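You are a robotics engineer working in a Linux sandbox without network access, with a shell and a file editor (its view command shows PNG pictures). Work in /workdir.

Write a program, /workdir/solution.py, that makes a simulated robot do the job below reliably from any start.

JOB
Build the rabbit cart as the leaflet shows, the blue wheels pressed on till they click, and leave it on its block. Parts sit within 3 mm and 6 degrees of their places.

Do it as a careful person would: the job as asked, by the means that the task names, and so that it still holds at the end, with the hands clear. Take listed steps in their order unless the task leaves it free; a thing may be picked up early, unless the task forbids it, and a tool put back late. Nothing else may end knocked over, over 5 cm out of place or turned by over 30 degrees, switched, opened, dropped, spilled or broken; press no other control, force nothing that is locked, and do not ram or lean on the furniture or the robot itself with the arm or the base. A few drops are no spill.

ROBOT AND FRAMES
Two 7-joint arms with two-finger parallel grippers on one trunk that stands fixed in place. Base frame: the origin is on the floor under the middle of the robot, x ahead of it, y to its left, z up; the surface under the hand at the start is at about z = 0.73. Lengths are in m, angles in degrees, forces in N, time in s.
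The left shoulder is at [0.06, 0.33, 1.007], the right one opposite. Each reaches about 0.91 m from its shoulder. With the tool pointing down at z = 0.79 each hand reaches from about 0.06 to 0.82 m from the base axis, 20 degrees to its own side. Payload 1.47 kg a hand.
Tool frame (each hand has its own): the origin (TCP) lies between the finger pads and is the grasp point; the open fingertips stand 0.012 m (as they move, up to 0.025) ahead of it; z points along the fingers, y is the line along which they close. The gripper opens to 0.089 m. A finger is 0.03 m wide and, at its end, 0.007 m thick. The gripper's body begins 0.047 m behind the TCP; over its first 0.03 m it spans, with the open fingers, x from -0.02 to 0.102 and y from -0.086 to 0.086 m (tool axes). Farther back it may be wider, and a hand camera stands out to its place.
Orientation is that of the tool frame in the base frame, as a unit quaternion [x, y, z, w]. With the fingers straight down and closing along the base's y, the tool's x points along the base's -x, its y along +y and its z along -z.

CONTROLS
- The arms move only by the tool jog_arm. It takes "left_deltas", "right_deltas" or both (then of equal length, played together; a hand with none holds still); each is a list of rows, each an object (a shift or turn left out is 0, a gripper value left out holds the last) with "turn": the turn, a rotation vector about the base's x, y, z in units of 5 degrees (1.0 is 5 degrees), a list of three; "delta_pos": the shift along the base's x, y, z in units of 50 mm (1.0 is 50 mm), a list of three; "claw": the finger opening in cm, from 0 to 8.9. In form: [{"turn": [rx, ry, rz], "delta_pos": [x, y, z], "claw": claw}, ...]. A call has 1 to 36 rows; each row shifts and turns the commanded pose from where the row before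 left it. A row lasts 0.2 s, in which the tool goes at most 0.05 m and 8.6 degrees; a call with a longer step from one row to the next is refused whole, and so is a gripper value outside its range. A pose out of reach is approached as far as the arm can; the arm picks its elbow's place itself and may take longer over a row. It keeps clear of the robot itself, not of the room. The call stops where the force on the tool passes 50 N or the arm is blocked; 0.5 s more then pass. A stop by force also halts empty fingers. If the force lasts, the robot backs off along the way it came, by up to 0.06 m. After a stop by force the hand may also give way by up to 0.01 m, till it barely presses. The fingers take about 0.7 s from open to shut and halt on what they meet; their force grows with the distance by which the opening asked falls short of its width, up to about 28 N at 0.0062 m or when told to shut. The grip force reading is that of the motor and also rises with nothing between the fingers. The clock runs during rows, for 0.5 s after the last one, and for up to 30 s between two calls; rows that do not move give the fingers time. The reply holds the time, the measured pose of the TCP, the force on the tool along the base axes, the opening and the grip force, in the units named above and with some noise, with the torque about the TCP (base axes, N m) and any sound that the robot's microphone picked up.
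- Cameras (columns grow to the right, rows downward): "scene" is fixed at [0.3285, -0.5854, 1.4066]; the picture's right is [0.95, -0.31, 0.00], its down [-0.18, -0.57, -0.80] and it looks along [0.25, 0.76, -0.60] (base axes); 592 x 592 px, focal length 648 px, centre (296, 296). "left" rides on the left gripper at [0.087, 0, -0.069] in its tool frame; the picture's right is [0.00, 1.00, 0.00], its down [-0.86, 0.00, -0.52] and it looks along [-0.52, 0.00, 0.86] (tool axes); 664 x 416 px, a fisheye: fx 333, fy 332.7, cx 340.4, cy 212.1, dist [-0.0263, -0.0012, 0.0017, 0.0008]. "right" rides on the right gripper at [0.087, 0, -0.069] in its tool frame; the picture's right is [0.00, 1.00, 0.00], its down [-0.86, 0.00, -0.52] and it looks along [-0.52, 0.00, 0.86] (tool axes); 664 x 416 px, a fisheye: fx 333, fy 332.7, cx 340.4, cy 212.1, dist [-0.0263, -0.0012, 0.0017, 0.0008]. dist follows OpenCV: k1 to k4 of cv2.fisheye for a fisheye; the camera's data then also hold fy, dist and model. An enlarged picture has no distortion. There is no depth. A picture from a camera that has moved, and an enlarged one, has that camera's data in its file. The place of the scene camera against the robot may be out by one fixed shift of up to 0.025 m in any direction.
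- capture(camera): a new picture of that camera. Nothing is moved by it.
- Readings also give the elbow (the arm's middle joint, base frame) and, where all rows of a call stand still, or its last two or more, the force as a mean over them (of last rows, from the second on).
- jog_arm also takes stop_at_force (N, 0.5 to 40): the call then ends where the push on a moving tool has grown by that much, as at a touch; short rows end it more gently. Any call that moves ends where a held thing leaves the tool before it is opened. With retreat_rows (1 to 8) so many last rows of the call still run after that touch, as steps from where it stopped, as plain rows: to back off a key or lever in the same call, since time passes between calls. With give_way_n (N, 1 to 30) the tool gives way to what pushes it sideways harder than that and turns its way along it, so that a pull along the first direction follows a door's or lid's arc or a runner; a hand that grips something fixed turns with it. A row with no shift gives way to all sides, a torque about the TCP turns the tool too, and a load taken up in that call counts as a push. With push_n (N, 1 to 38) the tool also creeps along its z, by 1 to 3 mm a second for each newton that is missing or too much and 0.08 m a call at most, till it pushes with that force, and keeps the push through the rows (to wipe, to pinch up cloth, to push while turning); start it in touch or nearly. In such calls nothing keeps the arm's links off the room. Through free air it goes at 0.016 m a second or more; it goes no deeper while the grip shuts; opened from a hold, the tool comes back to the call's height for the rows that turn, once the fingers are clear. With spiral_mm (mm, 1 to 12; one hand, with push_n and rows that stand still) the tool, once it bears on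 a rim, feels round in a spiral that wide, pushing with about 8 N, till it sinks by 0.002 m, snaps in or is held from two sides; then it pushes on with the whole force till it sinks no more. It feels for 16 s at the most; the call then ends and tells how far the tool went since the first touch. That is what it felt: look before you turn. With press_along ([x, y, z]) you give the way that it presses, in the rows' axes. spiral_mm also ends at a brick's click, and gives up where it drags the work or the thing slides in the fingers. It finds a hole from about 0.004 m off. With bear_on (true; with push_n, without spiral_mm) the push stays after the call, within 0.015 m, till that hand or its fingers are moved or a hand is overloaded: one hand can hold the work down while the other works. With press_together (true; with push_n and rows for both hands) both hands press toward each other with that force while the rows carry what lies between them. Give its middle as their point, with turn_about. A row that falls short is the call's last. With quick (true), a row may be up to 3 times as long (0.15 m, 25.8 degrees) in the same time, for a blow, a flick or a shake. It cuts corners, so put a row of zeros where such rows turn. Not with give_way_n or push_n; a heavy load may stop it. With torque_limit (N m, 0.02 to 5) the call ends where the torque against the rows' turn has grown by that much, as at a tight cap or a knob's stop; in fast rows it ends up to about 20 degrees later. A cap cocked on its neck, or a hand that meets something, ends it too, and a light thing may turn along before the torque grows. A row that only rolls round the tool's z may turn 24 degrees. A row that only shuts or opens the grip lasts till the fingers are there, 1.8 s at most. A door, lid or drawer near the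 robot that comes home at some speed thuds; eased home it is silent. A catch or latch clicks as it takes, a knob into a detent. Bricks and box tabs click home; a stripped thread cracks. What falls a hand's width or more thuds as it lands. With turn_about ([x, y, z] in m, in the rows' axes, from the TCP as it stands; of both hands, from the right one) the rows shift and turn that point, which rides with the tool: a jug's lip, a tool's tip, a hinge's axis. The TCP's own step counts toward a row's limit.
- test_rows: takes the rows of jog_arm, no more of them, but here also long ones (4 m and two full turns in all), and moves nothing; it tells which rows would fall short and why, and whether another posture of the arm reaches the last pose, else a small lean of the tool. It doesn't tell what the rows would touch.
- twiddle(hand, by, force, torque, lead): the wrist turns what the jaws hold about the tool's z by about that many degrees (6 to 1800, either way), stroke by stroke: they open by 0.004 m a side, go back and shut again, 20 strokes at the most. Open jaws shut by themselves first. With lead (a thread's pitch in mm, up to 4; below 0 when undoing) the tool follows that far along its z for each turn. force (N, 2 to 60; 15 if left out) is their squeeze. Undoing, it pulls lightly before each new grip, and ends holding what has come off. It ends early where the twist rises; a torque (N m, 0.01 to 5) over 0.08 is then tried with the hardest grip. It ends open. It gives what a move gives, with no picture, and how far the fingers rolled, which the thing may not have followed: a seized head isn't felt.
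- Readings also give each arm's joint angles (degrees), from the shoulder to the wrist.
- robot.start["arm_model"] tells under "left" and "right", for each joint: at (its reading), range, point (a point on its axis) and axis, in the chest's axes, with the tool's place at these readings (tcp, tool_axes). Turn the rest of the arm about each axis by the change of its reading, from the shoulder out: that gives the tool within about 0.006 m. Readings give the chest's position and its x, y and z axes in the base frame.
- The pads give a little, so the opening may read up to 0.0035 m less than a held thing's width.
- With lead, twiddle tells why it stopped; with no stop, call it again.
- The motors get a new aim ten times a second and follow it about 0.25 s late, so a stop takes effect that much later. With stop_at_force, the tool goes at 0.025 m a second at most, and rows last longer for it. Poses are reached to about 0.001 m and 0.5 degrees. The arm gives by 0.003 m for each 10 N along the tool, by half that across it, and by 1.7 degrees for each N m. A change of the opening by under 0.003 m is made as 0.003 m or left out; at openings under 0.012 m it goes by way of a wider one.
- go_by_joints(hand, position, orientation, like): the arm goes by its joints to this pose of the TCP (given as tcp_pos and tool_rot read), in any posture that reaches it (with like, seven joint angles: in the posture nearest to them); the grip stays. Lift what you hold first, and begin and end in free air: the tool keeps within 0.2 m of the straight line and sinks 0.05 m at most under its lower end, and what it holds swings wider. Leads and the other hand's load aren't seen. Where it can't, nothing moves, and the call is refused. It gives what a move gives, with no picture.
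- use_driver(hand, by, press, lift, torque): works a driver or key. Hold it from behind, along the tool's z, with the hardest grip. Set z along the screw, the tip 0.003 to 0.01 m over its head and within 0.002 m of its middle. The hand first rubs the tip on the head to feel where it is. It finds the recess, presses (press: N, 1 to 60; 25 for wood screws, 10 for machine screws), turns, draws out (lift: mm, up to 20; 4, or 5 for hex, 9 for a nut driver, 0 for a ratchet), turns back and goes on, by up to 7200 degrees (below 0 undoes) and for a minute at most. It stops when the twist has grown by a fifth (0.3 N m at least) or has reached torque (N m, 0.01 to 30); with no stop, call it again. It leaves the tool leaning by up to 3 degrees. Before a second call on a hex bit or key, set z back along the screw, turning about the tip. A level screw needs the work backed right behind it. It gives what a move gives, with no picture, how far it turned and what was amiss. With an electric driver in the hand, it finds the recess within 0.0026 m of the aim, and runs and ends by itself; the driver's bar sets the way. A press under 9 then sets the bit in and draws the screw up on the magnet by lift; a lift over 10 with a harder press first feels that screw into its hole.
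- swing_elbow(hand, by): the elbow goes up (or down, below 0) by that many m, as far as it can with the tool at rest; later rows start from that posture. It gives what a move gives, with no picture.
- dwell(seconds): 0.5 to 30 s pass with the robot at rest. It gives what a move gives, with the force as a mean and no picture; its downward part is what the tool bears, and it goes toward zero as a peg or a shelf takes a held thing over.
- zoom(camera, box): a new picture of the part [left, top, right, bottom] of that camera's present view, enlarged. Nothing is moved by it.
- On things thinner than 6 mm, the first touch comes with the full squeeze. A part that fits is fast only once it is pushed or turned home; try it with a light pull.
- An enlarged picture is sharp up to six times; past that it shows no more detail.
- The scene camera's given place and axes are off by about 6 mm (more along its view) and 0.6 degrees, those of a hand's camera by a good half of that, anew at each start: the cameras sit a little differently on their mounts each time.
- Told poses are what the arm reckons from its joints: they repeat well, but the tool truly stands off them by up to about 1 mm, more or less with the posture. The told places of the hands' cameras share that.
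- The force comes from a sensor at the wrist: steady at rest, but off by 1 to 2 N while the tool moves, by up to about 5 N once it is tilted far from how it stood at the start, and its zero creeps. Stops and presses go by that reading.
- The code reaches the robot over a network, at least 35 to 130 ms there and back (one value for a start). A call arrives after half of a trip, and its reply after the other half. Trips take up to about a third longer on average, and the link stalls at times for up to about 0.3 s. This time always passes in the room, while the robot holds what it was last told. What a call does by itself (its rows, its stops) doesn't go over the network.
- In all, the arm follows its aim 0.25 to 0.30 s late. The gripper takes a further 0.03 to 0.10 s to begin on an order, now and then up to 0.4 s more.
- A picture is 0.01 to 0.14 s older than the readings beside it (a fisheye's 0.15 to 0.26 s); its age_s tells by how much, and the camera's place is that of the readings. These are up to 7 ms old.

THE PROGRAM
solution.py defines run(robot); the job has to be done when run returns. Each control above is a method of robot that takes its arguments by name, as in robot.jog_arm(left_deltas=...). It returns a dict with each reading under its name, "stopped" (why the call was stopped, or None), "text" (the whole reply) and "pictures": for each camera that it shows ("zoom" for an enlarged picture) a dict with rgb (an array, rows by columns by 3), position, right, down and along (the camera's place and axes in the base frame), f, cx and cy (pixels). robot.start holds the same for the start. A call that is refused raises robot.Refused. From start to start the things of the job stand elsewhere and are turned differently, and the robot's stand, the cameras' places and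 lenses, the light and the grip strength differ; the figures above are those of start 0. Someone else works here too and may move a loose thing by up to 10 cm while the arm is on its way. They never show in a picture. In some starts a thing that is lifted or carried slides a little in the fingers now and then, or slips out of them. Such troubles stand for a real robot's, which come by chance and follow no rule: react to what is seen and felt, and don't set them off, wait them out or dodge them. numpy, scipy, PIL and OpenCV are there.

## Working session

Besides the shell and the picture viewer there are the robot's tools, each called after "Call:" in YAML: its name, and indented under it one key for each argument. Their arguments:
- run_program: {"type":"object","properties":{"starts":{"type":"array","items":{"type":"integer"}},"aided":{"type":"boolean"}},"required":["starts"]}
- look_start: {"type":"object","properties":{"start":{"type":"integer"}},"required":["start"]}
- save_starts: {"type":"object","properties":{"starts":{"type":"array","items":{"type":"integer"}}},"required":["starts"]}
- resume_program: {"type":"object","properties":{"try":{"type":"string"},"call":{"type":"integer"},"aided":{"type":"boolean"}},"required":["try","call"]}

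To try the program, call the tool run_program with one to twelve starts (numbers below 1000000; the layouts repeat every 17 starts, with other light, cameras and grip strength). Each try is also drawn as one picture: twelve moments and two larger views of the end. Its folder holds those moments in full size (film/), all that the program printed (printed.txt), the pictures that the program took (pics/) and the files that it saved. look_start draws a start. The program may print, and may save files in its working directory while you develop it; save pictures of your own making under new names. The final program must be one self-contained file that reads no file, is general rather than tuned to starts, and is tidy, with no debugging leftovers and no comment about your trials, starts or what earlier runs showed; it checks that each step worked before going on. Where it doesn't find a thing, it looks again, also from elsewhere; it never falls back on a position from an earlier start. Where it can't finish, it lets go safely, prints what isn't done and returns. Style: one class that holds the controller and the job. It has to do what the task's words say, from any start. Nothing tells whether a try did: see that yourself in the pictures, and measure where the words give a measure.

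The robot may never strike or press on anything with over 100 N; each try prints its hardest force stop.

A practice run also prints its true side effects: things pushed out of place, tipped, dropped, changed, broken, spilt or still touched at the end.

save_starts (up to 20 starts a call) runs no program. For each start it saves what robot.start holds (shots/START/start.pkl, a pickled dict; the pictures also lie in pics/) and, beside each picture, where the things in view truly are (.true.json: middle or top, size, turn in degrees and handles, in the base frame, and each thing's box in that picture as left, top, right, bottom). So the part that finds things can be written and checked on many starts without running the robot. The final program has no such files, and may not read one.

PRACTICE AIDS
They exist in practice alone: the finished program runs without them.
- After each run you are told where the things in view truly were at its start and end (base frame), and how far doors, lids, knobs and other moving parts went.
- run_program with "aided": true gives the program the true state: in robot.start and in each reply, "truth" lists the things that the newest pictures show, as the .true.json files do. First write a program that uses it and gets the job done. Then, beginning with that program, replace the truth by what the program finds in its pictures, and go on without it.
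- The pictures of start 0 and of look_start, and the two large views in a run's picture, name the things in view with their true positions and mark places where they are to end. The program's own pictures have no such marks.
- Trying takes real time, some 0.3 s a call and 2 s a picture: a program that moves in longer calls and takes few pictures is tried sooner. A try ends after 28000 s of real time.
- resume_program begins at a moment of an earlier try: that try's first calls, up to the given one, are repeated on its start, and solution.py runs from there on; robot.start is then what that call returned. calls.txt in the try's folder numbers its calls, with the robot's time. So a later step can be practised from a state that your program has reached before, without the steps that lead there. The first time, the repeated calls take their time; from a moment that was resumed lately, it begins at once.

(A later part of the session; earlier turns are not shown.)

View /workdir/pics/m1.png

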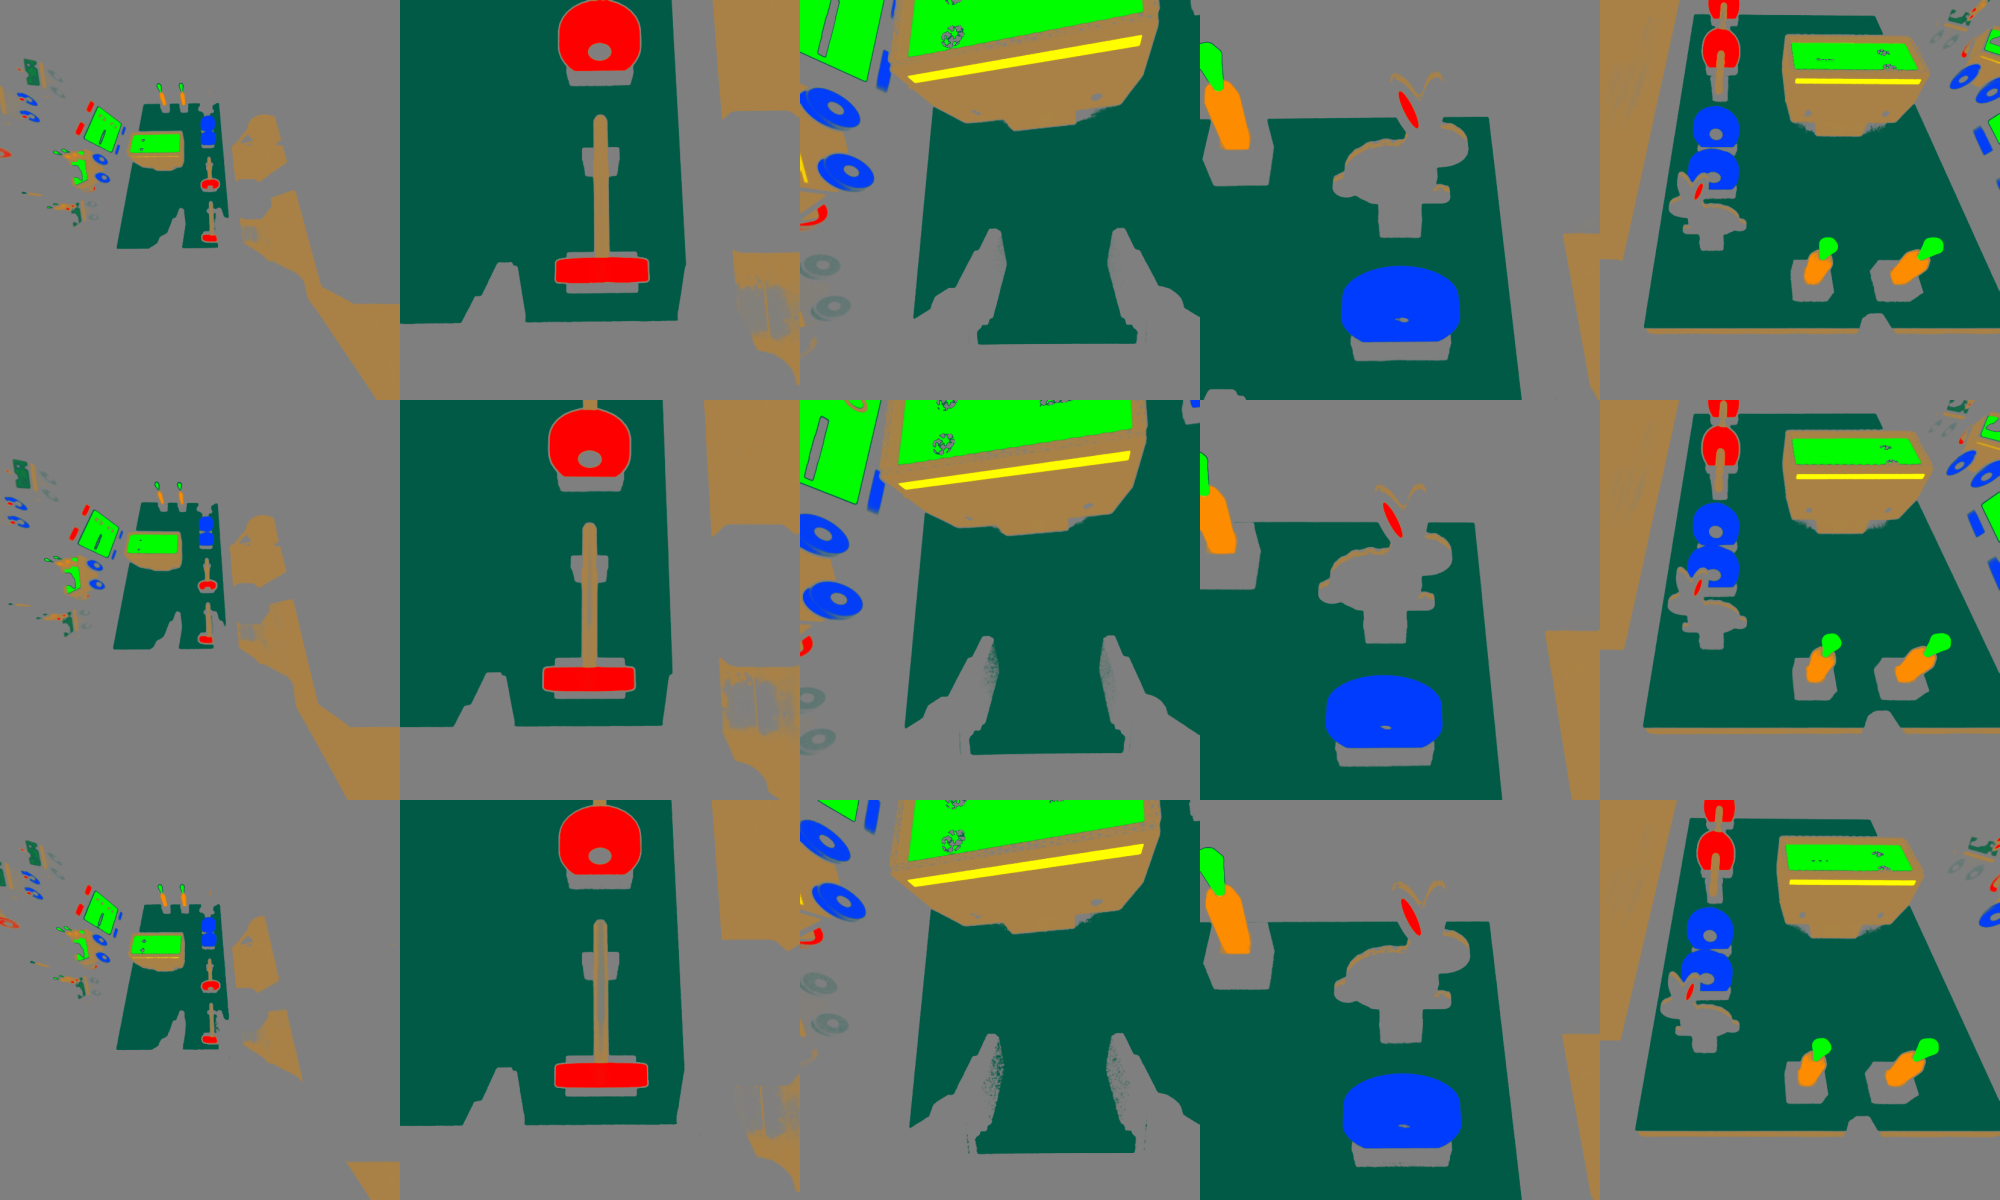

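```bash
cd /workdir; ls; ls src dev runs; wc -l src/* dev/*.py
```

```text
dev
pics
runs
shots
show_truth.py
solution.py
src
start0
dev:
a1.py
a2.py
a3.py
a4.py
base.py
e1.py
e10.py
e11.py
e12.py
e13.py
e14.py
e2.py
e3.py
e4.py
e5.py
e6.py
e7.py
e8.py
e9.py
geo.py
ik.py
ik2.py
mosaic.py
t1.py
vt.py

runs:
001_start0
003_start0
004_start0
005_start0
006_start0
007_start0
008_start0
009_start0
010_start0
011_start0
012_start0
013_start1
013_start10
013_start11
013_start12
013_start2
013_start3
013_start4
013_start5
013_start6
013_start7
013_start8
013_start9
014_start0
015_start0
016_start0
016_start10
016_start13
016_start14
016_start16
016_start2
016_start5
016_start7

src:
1_geometry.py
2_vision.py
  207 src/1_geometry.py
  220 src/2_vision.py
   13 dev/a1.py
   18 dev/a2.py
   22 dev/a3.py
   21 dev/a4.py
  105 dev/base.py
   25 dev/e1.py
   25 dev/e10.py
   36 dev/e11.py
   15 dev/e12.py
   18 dev/e13.py
   22 dev/e14.py
   42 dev/e2.py
   20 dev/e3.py
   38 dev/e4.py
   22 dev/e5.py
   12 dev/e6.py
   19 dev/e7.py
   25 dev/e8.py
   27 dev/e9.py
  113 dev/geo.py
   27 dev/ik.py
   15 dev/ik2.py
   10 dev/mosaic.py
    7 dev/t1.py
   43 dev/vt.py
 1167 total
```

```bash
cd /workdir; cat src/1_geometry.py
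```

```text
"""Builds the rabbit cart: two axles, two blue wheels, the rabbit and two carrots.

All poses are 4 x 4 matrices in the board's frame (origin in the middle of the mat, z up).
Things are modelled as coloured convex pieces. A hand's camera is located by the mat's grid, and
a thing by fitting its outline to the colour edges in the pictures.
"""
from types import SimpleNamespace as Record

import cv2
import numpy as np
from scipy.ndimage import gaussian_filter, map_coordinates
from scipy.spatial import ConvexHull
from scipy.spatial.transform import Rotation

MM = 0.001
X, Y, Z = np.eye(3)
HANDS = ("left", "right")


# ---------------------------------------------------------------- poses

def turn(axis, degrees):
    return Rotation.from_rotvec(np.radians(degrees) * np.asarray(axis, float)).as_matrix()


def frame(rotation=np.eye(3), origin=(0, 0, 0)):
    pose = np.eye(4)
    pose[:3, :3], pose[:3, 3] = rotation, origin
    return pose


def shifted(pose, by):
    return frame(pose[:3, :3], pose[:3, 3] + by)


def turned(pose, rotation, about):
    return frame(rotation @ pose[:3, :3], about + rotation @ (pose[:3, 3] - about))


def inverse(pose):
    return frame(pose[:3, :3].T, -pose[:3, :3].T @ pose[:3, 3])


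def mapped(pose, points):
    return np.asarray(points) @ pose[:3, :3].T + pose[:3, 3]


def unit(vectors):
    return vectors / (np.linalg.norm(vectors, axis=-1, keepdims=True) + 1e-12)


def turn_between(start, end):
    """The rotation vector, in degrees, that takes one pose's axes to the other's."""
    return np.degrees(Rotation.from_matrix(end[:3, :3] @ start[:3, :3].T).as_rotvec())


def angle_between(a, b):
    return np.degrees(np.arctan2(np.linalg.norm(np.cross(a, b)), np.dot(a, b)))


def swing(a, b):
    """The smallest rotation that takes direction a to direction b."""
    return turn(unit(np.cross(a, b)), angle_between(a, b))


def tool_axes(heading, lean):
    """Fingers down with the camera toward `heading`, then leaning so that the camera comes on top."""
    return turn(Z, heading) @ turn(X, 180) @ turn(Y, lean)


# ---------------------------------------------------------------- shapes (sizes in mm)

def piece(colour, corners):
    corners = np.array(corners, float) * MM
    hull = ConvexHull(corners)
    centre = (corners.min(0) + corners.max(0)) / 2
    return Record(colour=colour, corners=corners[hull.vertices], centre=centre,
                  radius=np.linalg.norm(corners - centre, axis=1).max(),
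                  planes=np.unique(hull.equations.round(7), axis=0),
                  triangles=corners[hull.simplices], normals=hull.equations[:, :3])


def box(colour, xs, ys, zs):
    return piece(colour, [(x, y, z) for x in xs for y in ys for z in zs])


def oval(u, v, long, short=None, lean=0):
    t = np.linspace(0, 2 * np.pi, 32, endpoint=False)
    rim = np.c_[long * np.cos(t), (short or long) * np.sin(t)]
    return rim @ turn(Z, lean)[:2, :2].T + (u, v)


def lathe(colour, profile, x=0, y=0):
    """A round piece along z, from (z, radius) pairs."""
    return piece(colour, [(u, v, z) for z, radius in profile for u, v in oval(x, y, radius)])


def plate(colour, outline, ys):
    """An (x, z) outline drawn out along y."""
    return piece(colour, [(x, y, z) for x, z in outline for y in ys])


def depth_inside(part, points):
    """How far each point lies inside a piece; below 0 outside it."""
    return -(points @ part.planes[:, :3].T + part.planes[:, 3]).max(-1)


def shape(pieces, spacing=2.5, **facts):
    """A thing's pieces, with points spread evenly over its outer skin."""
    random = np.random.default_rng(0)
    points, normals, colours = [], [], []
    for part in pieces:
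        a, b, c = part.triangles.transpose(1, 0, 2)
        ends = np.cumsum(np.linalg.norm(np.cross(b - a, c - a), axis=1) / 2 / (spacing * MM) ** 2)
        index = np.searchsorted(ends, np.arange(0.5, ends[-1]))
        skin = np.einsum("nk,nkd->nd", random.dirichlet([1, 1, 1], len(index)), part.triangles[index])
        bare = np.ones(len(index), bool)
        for other in pieces:
            bare &= depth_inside(other, skin + 0.06 * MM * part.normals[index]) < 0
        points.append(skin[bare])
        normals.append(part.normals[index][bare])
        colours += [part.colour] * bare.sum()
    corners = np.vstack([part.corners for part in pieces])
    return Record(pieces=pieces, skin=np.vstack(points), normals=np.vstack(normals),
                  colours=np.array(colours), corners=corners[ConvexHull(corners).vertices],
                  centre=(corners.min(0) + corners.max(0)) / 2, **facts)


def wheel_pieces(colour):
    """A wheel about z, its cap toward -z."""
    return [lathe(colour, [(-6, 24.7), (-5.2, 25.5), (5.2, 25.5), (6, 24.7)]),
            lathe("grey", [(-6.1, 7), (-5, 7)])]


def rabbit_pieces():
    """The rabbit in the x-z plane, its nose toward -x and the foot of its tab at the origin."""
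    outlines = [[(-8.4, 0), (8.4, 0), (11, 3.3), (11, 22), (-11, 22), (-11, 3.3)],
                np.vstack([oval(-20.7, 24.3, 4.3), oval(12, 24.3, 4.3)]),
                np.maximum(oval(4.2, 38.5, 22.2, 19.5), (-50, 20)), oval(26.7, 31.5, 6.4),
                oval(-16.5, 56.8, 14.5, 11.5, 10), oval(-14, 77, 16, 4.8, 93), oval(-3.7, 76, 16.5, 5.7, 68)]
    layers = [("grey", (-2.5, -2.4)), ("card", (-2.4, 2.4)), ("grey", (2.4, 2.5))]
    return ([plate(colour, outline, ys) for outline in outlines for colour, ys in layers]
            + [plate("red", oval(-4, 77.4, 10.5, 2.5, 68), (side * 2.4, side * 2.6)) for side in (-1, 1)])


def body_pieces():
    """The body above the middle of its block, its slot toward -x; z counts from the mat."""
    wall = [(side * x, z) for side in (-1, 1) for x, z in [(61.7, 20), (72, 46), (72, 77)]]
    pieces = [plate("card", [(x, min(max(z, 34), 69.9)) for x, z in wall], (-33, 33)),
              box("green", (-67, 67), (-32.5, 32.5), (69, 70)),
              box("grey", (-41.15, -18.85), (-2.7, 2.7), (69, 70.05))]
    for side in (-1, 1):
        pieces += [plate("card", wall, (side * 32.5, side * 37.5)),
                   box("card", (side * 67, side * 72), (-33, 33), (60, 77)),
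                   box("yellow", (-66, 66), (side * 37, side * 37.6), (65, 71.15)),
                   lathe("grey", [(69, 8.4), (70.05, 8.4)], 38, side * 15)]
        pieces += [plate("grey", oval(x, 31.3, 4.4), (side * 37, side * 37.55)) for x in (-45, 45)]
    return pieces


def finger_reach(width):
    """How far the fingertips stand ahead of the TCP at an opening, both in mm."""
    return np.sqrt(55 ** 2 - (width / 2 - 9) ** 2) - 29.9


def finger_pieces(width):
    tip, half = finger_reach(width), width / 2
    outline = [(side * x, tip - back) for side in (-1, 1) for x, back in [(12, 0), (14.8, 1.2), (16, 4), (16, 41)]]
    return [plate("grey", outline, (side * (half + 1.8), side * (half + 6.3))) for side in (-1, 1)]


def hand_pieces(width):
    """The gripper with its camera and wrist, in the tool's frame."""
    tip, half = finger_reach(width), width / 2
    pieces = finger_pieces(width)
    for side in (-1, 1):
        links = [(half + 2, tip - 40), (half + 17, tip - 42), (half + 50, tip - 62),
                 (half + 46, tip - 82), (10, -70)]
        pieces += [box("grey", (-14, 14), (side * half, side * (half + 2)), (tip - 38, tip - 1.5)),
                   box("grey", (-9, 9), (side * (half + 6), side * (half + 13)), (tip - 45, tip - 9)),
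                   piece("grey", [(x, side * y, z) for x in (-14, 14) for y, z in links])]
    palm = [(-19, -46), (27, -46), (-38, -150), (38, -150)]
    return pieces + [plate("grey", palm, (-53, 53)),
                     box("grey", (-57, -25), (-22, 22), (-118, -81)),
                     plate("grey", [(70, -76), (97, -59), (113, -86), (86, -102)], (-15, 15)),
                     plate("grey", [(30, -130), (30, -116), (88, -98), (80, -86)], (-7, 7)),
                     lathe("grey", [(-150, 53), (-180, 53), (-240, 115), (-290, 115)])]


WHEEL_HOLDER = [box("grey", (-21, 21), (-12, 12), (0, 8))]
SHAPES = {
    "board": shape([box("mat", (-160, 160), (-280, 280), (-0.5, 0)),
                    box("card", (-160, 160), (-280, 280), (-20, -0.5))], 16, mark="mat"),
    "body": shape(body_pieces(), 3.5, mark="green", holder=[box("card", (-28, 28), (-31.5, 31.5), (0, 34))]),
    "axle": shape(wheel_pieces("red") + [lathe("card", [(5, 3.5), (91, 3.5), (94, 2.25)])], mark="red",
                  holder=WHEEL_HOLDER + [box("grey", (-10, 10), (-70, -63), (0, 29))]),
    "wheel": shape(wheel_pieces("blue") + [lathe("grey", [(5, 3.5), (6.05, 3.5)])], mark="blue",
                   holder=WHEEL_HOLDER),
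    "rabbit": shape(rabbit_pieces(), mark="red", holder=[box("grey", (-11, 11), (-9, 9), (0, 14))]),
    "carrot": shape([lathe("orange", [(0, 1), (8, 7.5), (47, 9), (52, 6.8)]),
                     lathe("green", [(52, 2.6), (70, 6.5), (74, 4)])], 2, mark="orange",
                    holder=[box("grey", (-14.5, 14.5), (-14.5, 14.5), (0, 20))]),
}


def thing(kind, pose):
    return Record(kind=kind, pieces=SHAPES[kind].pieces, pose=pose)
```

```bash
cd /workdir; cat src/2_vision.py; cat dev/vt.py; cat dev/t1.py
```

```text
# ---------------------------------------------------------------- pictures

TINTS = {"mat": (-0.33, -0.13), "green": (-0.45, -0.62), "red": (1.1, 0.0), "orange": (0.62, -0.9),
         "blue": (-0.55, 0.52), "card": (0.18, -0.42), "yellow": (0.2, -1.35), "grey": (0.0, -0.05)}


def make_view(picture, camera, cast):
    """A picture with a likeness map for each colour; the mat's own tint tells the colour cast."""
    rgb = cv2.GaussianBlur(picture["rgb"].astype(np.float32), (0, 0), 0.8)
    light = np.log(rgb + 8)
    tint = np.dstack([light[..., 0] - light[..., 1], light[..., 2] - light[..., 1]])
    sparse = tint[::4, ::4].reshape(-1, 2) - TINTS["mat"]
    for radius in (0.16, 0.12, 0.08):
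        near = np.linalg.norm(sparse - cast, axis=1) < radius
        if near.mean() > 0.02:
            cast = np.median(sparse[near], axis=0)
    tint = (tint - np.float32(cast)) * np.clip((rgb.max(2, keepdims=True) - 12) / 24, 0, 1)
    nearness = {name: (0.004 + ((tint - np.float32(value)) ** 2).sum(2)) ** -3 for name, value in TINTS.items()}
    total = sum(nearness.values())
    return Record(rgb=rgb, likeness={name: value / total for name, value in nearness.items()}, cast=cast,
                  camera=camera, f=picture["f"], middle=np.array([picture["cx"], picture["cy"]]) - 0.5,
                  size=np.array(rgb.shape[1::-1]), hands=[])


def camera_of(picture):
    u, _, v = np.linalg.svd(np.column_stack([picture["right"], picture["down"], picture["along"]]))
    return frame(u @ v, picture["position"])


def project(view, points):
    """Pixels and depths of points."""
    local = mapped(inverse(view.camera), points)
    depth = np.maximum(local[..., 2], 1e-4)
    return view.middle + view.f * local[..., :2] / depth[..., None], depth


def rays(view, pixels):
    flat = (np.asarray(pixels) - view.middle) / view.f
    return unit(np.concatenate([flat, np.ones_like(flat[..., :1])], -1)) @ view.camera[:3, :3].T


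def in_picture(view, pixels, margin=0):
    return ((pixels >= margin) & (pixels <= view.size - 1 - margin)).all(-1)


def sample(image, pixels):
    return map_coordinates(image, [pixels[..., 1], pixels[..., 0]], order=1, mode="nearest")


def first_hits(view, pixels, things):
    """Distance, colour and index of the thing that each pixel shows first."""
    directions = rays(view, pixels)
    distance = np.full(len(pixels), np.inf)
    colour, owner = np.full(len(pixels), "grey", "U6"), np.full(len(pixels), -1)
    for number, item in enumerate(things):
        eye = mapped(inverse(item.pose), view.camera[:3, 3])
        local = directions @ item.pose[:3, :3]
        for part in item.pieces:
            to_centre = part.centre - eye
            near = np.flatnonzero(to_centre @ to_centre - (local @ to_centre) ** 2 < part.radius ** 2)
            slope = local[near] @ part.planes[:, :3].T + 1e-12
            crossing = -(part.planes[:, :3] @ eye + part.planes[:, 3]) / slope
            enter = np.where(slope < 0, crossing, -np.inf).max(1)
            leave = np.where(slope > 0, crossing, np.inf).min(1)
            hit = (enter > 0.02) & (enter < leave) & (enter < distance[near])
            distance[near[hit]], colour[near[hit]], owner[near[hit]] = enter[hit], part.colour, number
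    return distance, colour, owner


def outline(view, item, others):
    """Points of a thing's outline that show as colour edges, with the colours on both sides."""
    points, outward, inner = [np.zeros((0, 3))], [np.zeros((0, 2))], []
    for part in item.pieces:
        corners = mapped(item.pose, part.corners)
        pixels, depth = project(view, corners)
        if depth.min() < 0.01:
            continue
        order = cv2.convexHull(np.float32(pixels), returnPoints=False)[:, 0]
        after = np.roll(order, -1)
        sides = pixels[after] - pixels[order]
        lengths = np.linalg.norm(sides, axis=1)
        ends = np.cumsum(lengths)
        along = np.arange(2, ends[-1], max(4, view.f * MM / depth.mean()))
        k = np.searchsorted(ends, along)
        share = (1 - (ends[k] - along) / lengths[k])[:, None]
        points.append(corners[order[k]] * (1 - share) + corners[after[k]] * share)
        outward.append(unit(sides[k, ::-1] * (1, -1)))
        inner += [part.colour] * len(k)
    points, outward, inner = np.vstack(points), np.vstack(outward), np.array(inner, "U6")
    pixels, _ = project(view, points)
    keep = in_picture(view, pixels, 6)
    points, outward, inner, pixels = points[keep], outward[keep], inner[keep], pixels[keep]
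    things = [item] + others + view.hands
    _, shown, owner = first_hits(view, pixels - 2.5 * outward, things)
    beyond, outer, _ = first_hits(view, pixels + 2.5 * outward, things)
    _, _, rim_owner = first_hits(view, pixels - 0.2 * outward, things)
    distance = np.linalg.norm(points - view.camera[:3, 3], axis=1)
    keep = (shown == inner) & (owner == 0) & (rim_owner == 0) & (outer != inner) & (beyond > distance - 4 * MM)
    return points[keep], outward[keep], inner[keep], outer[keep]


def peak(values, index):
    """Where between its neighbours each row's greatest value lies."""
    row = np.arange(len(values))
    before, top, after = (values[row, np.clip(index + k, 0, values.shape[1] - 1)] for k in (-1, 0, 1))
    return index + np.clip(0.5 * (after - before) / np.maximum(2 * top - before - after, 1e-9), -0.5, 0.5)


def sightings(view, points, pixels, across):
    """For points seen on lines through `pixels`: the planes through the camera that they lie in."""
    normals = unit(np.cross(rays(view, pixels), rays(view, pixels + across[:, ::-1] * (1, -1))))
    pixel = project(view, points)[1] / view.f
    return np.c_[points, normals, normals @ view.camera[:3, 3], 0.4 * pixel + 0.03 * MM]


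def edge_sightings(view, item, others, reach):
    """Looks up to `reach` across a thing's outline for its edges; also counts the places tried."""
    points, outward, inner, outer = outline(view, item, others)
    if not len(points):
        return np.zeros((0, 8)), 0
    pixels, depth = project(view, points)
    span = np.clip(reach * view.f / depth, 2.5, 70)[:, None]
    steps = np.arange(-int(span.max()) - 4, int(span.max()) + 5)
    line = pixels[:, None] + steps[:, None] * outward[:, None]
    contrast = np.zeros(line.shape[:2])
    for name, likeness in view.likeness.items():
        for side, sign in ((inner == name, 0.5), (outer == name, -0.5)):
            contrast[side] += sign * sample(likeness, line[side])
    score = sum(np.roll(contrast, k, 1) - np.roll(contrast, -k, 1) for k in (1, 2, 3)) / 3
    score *= (abs(steps) <= span) * (1 - 0.3 * abs(steps) / span)
    best = score.argmax(1)
    fine = np.arange(-3, 3.1, 0.5)
    line = pixels[:, None] + (steps[best, None] + fine)[..., None] * outward[:, None]
    colours = np.stack([sample(view.rgb[..., k], line) for k in range(3)], -1)
    change = np.einsum("nsk,nk->ns", colours[:, 2:] - colours[:, :-2], unit(colours[:, -1] - colours[:, 0]))
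    offset = steps[best] - 2.5 + 0.5 * peak(change, change[:, 1:-1].argmax(1) + 1)
    found = score.max(1) > 0.28
    return sightings(view, points, pixels + offset[:, None] * outward, outward)[found], len(points)


def grid_sightings(view, reach):
    """Looks up to `reach` across the mat's grid lines for their bright ridges."""
    xs, ys = np.arange(-150, 151, 20), np.arange(-270, 271, 20)
    along_y = [(x, y + k, 0) for x in xs for y in ys[:-1] for k in (5, 10, 15)]
    along_x = [(x + k, y, 0) for x in xs[:-1] for y in ys for k in (5, 10, 15)]
    points = np.array(along_y + along_x) * MM
    directions = np.repeat([Y, X], [len(along_y), len(along_x)], axis=0)
    pixels, depth = project(view, points)
    tangent = unit(project(view, points + 0.1 * MM * directions)[0] - pixels)
    across = tangent[:, ::-1] * (1, -1)
    scale = abs(((project(view, points + MM * np.cross(directions, Z))[0] - pixels) * across).sum(1))
    mat = cv2.erode(cv2.blur(view.likeness["mat"], (7, 7)), np.ones((9, 9), np.uint8))
    keep = in_picture(view, pixels, 8) & (sample(mat, pixels) > 0.6) & (scale > 0.6)
    if keep.sum() < 30:
        return np.zeros((0, 8)), 0
    points, pixels, tangent, across, scale = (a[keep] for a in (points, pixels, tangent, across, scale))
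    grey, blur = np.log(view.rgb.mean(2) + 8), max(0.6, 0.25 * np.median(scale))
    ridges = gaussian_filter(grey, blur) - gaussian_filter(grey, 2 + 2 * blur)
    span = np.maximum(reach / MM * scale, 2)[:, None]
    steps = np.arange(-span.max() - 1, span.max() + 1, 0.5)
    line = pixels[:, None] + steps[:, None] * across[:, None]
    ridge = sum(sample(ridges, line + k * tangent[:, None]) for k in (-3, -1.5, 0, 1.5, 3)) / 5
    best = (ridge * (abs(steps) <= span)).argmax(1)
    offset = steps[0] + 0.5 * peak(ridge, best)
    found = ridge[np.arange(len(best)), best] > 0.008
    return sightings(view, points, pixels + offset[:, None] * across, across)[found], len(points)


def fit_pose(find, pose, centre, reaches, shift, tilt):
    """Moves a pose till the points that find(pose, reach) gives lie in their planes.

    The pose is expected within `shift` (m) at `centre` and `tilt` (degrees) of where it starts.
    Gives the pose, the share of the places tried that agree with it, and their number.
    """
    stiffness = np.diag(1 / np.r_[np.ones(3) * shift, np.ones(3) * np.radians(tilt)] ** 2)
    moved = np.zeros(6)
    for reach in reaches:
        seen, tried = find(pose, reach)
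        if len(seen) < 8:
            return pose, 0.0, tried
        points, normals, offsets, noise = seen[:, :3], seen[:, 3:6], seen[:, 6], seen[:, 7]
        error = (points * normals).sum(1) - offsets
        slopes = np.c_[normals, np.cross(points - centre, normals)]
        step = np.zeros(6)
        for tolerance in reach * 0.6 ** np.arange(1, 7):
            weights = 0.1 / noise ** 2 / (1 + ((error + slopes @ step) / np.maximum(tolerance, noise)) ** 2)
            step = -np.linalg.solve((slopes.T * weights) @ slopes + stiffness,
                                    slopes.T @ (weights * error) + stiffness @ moved)
        pose = shifted(turned(pose, Rotation.from_rotvec(step[3:]).as_matrix(), centre), step[:3])
        centre, moved = centre + step[:3], moved + step
    agree = abs(error + slopes @ step) < 2 * noise + 0.15 * MM
    return pose, agree.sum() / tried, tried


def fit_thing(item, views, others, reach=5 * MM, shift=3 * MM, tilt=4):
    """Fits a thing's outline to the pictures; gives its pose, how well it agrees and on how many points."""
    def find(pose, within):
        seen = [edge_sightings(view, Record(pieces=item.pieces, pose=pose), others, within) for view in views]
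        return np.vstack([rows for rows, _ in seen]), sum(tried for _, tried in seen)

    centre = mapped(item.pose, np.mean([part.centre for part in item.pieces], axis=0))
    reaches = [reach * 0.5 ** k for k in range(5) if reach * 0.5 ** k > MM] + [MM, 0.7 * MM]
    return fit_pose(find, item.pose, centre, reaches, shift, tilt)


def fit_camera(view, find, reaches, shift, tilt):
    """Moves a view's camera till the board is seen where it is; gives how well it agrees."""
    camera = view.camera

    def in_old_frame(pose, reach):
        view.camera = inverse(pose) @ camera
        seen, tried = find(view, reach)
        normals = seen[:, 3:6] @ pose[:3, :3].T
        return np.c_[mapped(pose, seen[:, :3]), normals, normals @ camera[:3, 3], seen[:, 7]], tried

    pose, agreement, tried = fit_pose(in_old_frame, np.eye(4), camera[:3, 3], reaches, shift, tilt)
    view.camera = inverse(pose) @ camera if agreement > 0.5 else camera
    return agreement, tried
import pickle,time,sys
exec(''.join(open(f'/workdir/src/{n}').read() for n in ('1_geometry.py','2_vision.py')))
np.set_printoptions(precision=2,suppress=True,linewidth=220)
def layout(B0=(.045,0)):
    b=np.array([*B0,0]); T=[thing('body',frame(origin=b))]
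    for k,p,R in [('axle',(-.15,.249,.0255),turn(X,90)),('axle',(-.15,.104,.0255),turn(X,90)),('wheel',(-.15,-.061,.0255),turn(X,-90)),('wheel',(-.15,-.126,.0255),turn(X,-90)),('rabbit',(-.15,-.195,0),np.eye(3)),('carrot',(-.06,-.24,0),np.eye(3)),('carrot',(.015,-.24,0),np.eye(3))]:
        T.append(thing(k,frame(R,b+p)))
    F=[thing('board',np.eye(4))]+[Record(kind='holder',pieces=SHAPES[t.kind].holder,pose=frame(origin=t.pose[:3,3]*[1,1,0])) for t in T]
    return T,F
def load(run,B=None,quiet=True):
    log=pickle.load(open(f'/workdir/runs/{run}/log.pkl','rb'))
    if log[-1]['tag']=='B': B=log.pop()['B']
    W=frame(origin=-np.array([B[0]-.045,B[1],.75])); V={}; E={}
    for e in log:
        h=e['cam']
        if h=='scene' or e['pic'].get('model'): continue
        tools={k:W@frame(Rotation.from_quat(e['read'][k+'_tool_rot']).as_matrix(),e['read'][k+'_tcp_pos']) for k in HANDS}
        told=W@camera_of(e['pic']); T=tools[h]
        v=make_view(e['pic'],T@E.get(h,np.eye(4))@inverse(T)@told,np.zeros(2)); v.raw=e['pic']['rgb']; v.tool=T; v.width=e['read'][h+'_width']; v.hand=h
        v.hands=[Record(pieces=hand_pieces(e['read'][k+'_width']*1000),pose=tools[k]) for k in HANDS]
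        t0=time.time()
        if h not in E and e['pic']['f']<300: fit_camera(v,lambda v,r:edge_sightings(v,thing('board',np.eye(4)),[],r),[.015,.008,.004,.002],.005,.5)
        a=fit_camera(v,grid_sightings,[.004,.002,.001] if h in E or e['pic']['f']<300 else [.009,.004,.002,.001],.002 if h in E else .005,.3)
        if a[0]>.5: E[h]=inverse(T)@v.camera@inverse(told)@T
        D=inverse(T)@v.camera@inverse(told)@T
        if not quiet: print('%-8s'%e['tag'],'cast',v.cast,'agree %.2f %d'%a,'dt',1000*T[:3,:3].T@(v.camera-told)[:3,3],'dr',turn_between(np.eye(4),D),'%.2fs'%(time.time()-t0))
        v.ok=a[0]>.5; V[e['tag']]=v
    return V
PAL={'mat':(0,90,70),'green':(0,255,0),'red':(255,0,0),'orange':(255,140,0),'blue':(0,60,255),'card':(170,130,70),'yellow':(255,255,0),'grey':(128,128,128)}
def classes(v): return sum(m[...,None]*np.array(PAL[k]) for k,m in v.likeness.items()).astype(np.uint8)
def draw(v,items,others,im=None):
    im=np.clip(v.rgb,0,255).astype(np.uint8) if im is None else im
    for it in items:
        o=[x for x in others if x is not it]
        P=outline(v,it,o)[0]; seen,_=edge_sightings(v,it,o,.0007)
        good=seen[abs((seen[:,:3]*seen[:,3:6]).sum(1)-seen[:,6])<2*seen[:,7]+.00015,:3]
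        for Q,c in ((P,(255,255,255)),(good,(255,0,255))):
            for u in project(v,Q)[0]: cv2.circle(im,(int(u[0]*16),int(u[1]*16)),18,c,-1,cv2.LINE_AA,4)
    return im
def mosaic(ims,cols,name='m1',size=None):
    if size: ims=[cv2.resize(i,(size,size),interpolation=cv2.INTER_AREA) for i in ims]
    ims=ims+[np.zeros_like(ims[0])]*(-len(ims)%cols)
    cv2.imwrite(f'/workdir/pics/{name}.png',np.vstack([np.hstack(ims[i:i+cols]) for i in range(0,len(ims),cols)])[...,::-1])
exec(open('/workdir/dev/vt.py').read())
print({k:(len(s.skin),len(s.pieces)) for k,s in SHAPES.items()})
ims=[]
for s in (0,5,14):
    V=load(f'016_start{s}',quiet=False)
    ims+=[classes(V[t]) for t in('Lmid','Laxle','Lbody','Lrab','Rrab')]
mosaic(ims,5,size=400)
```

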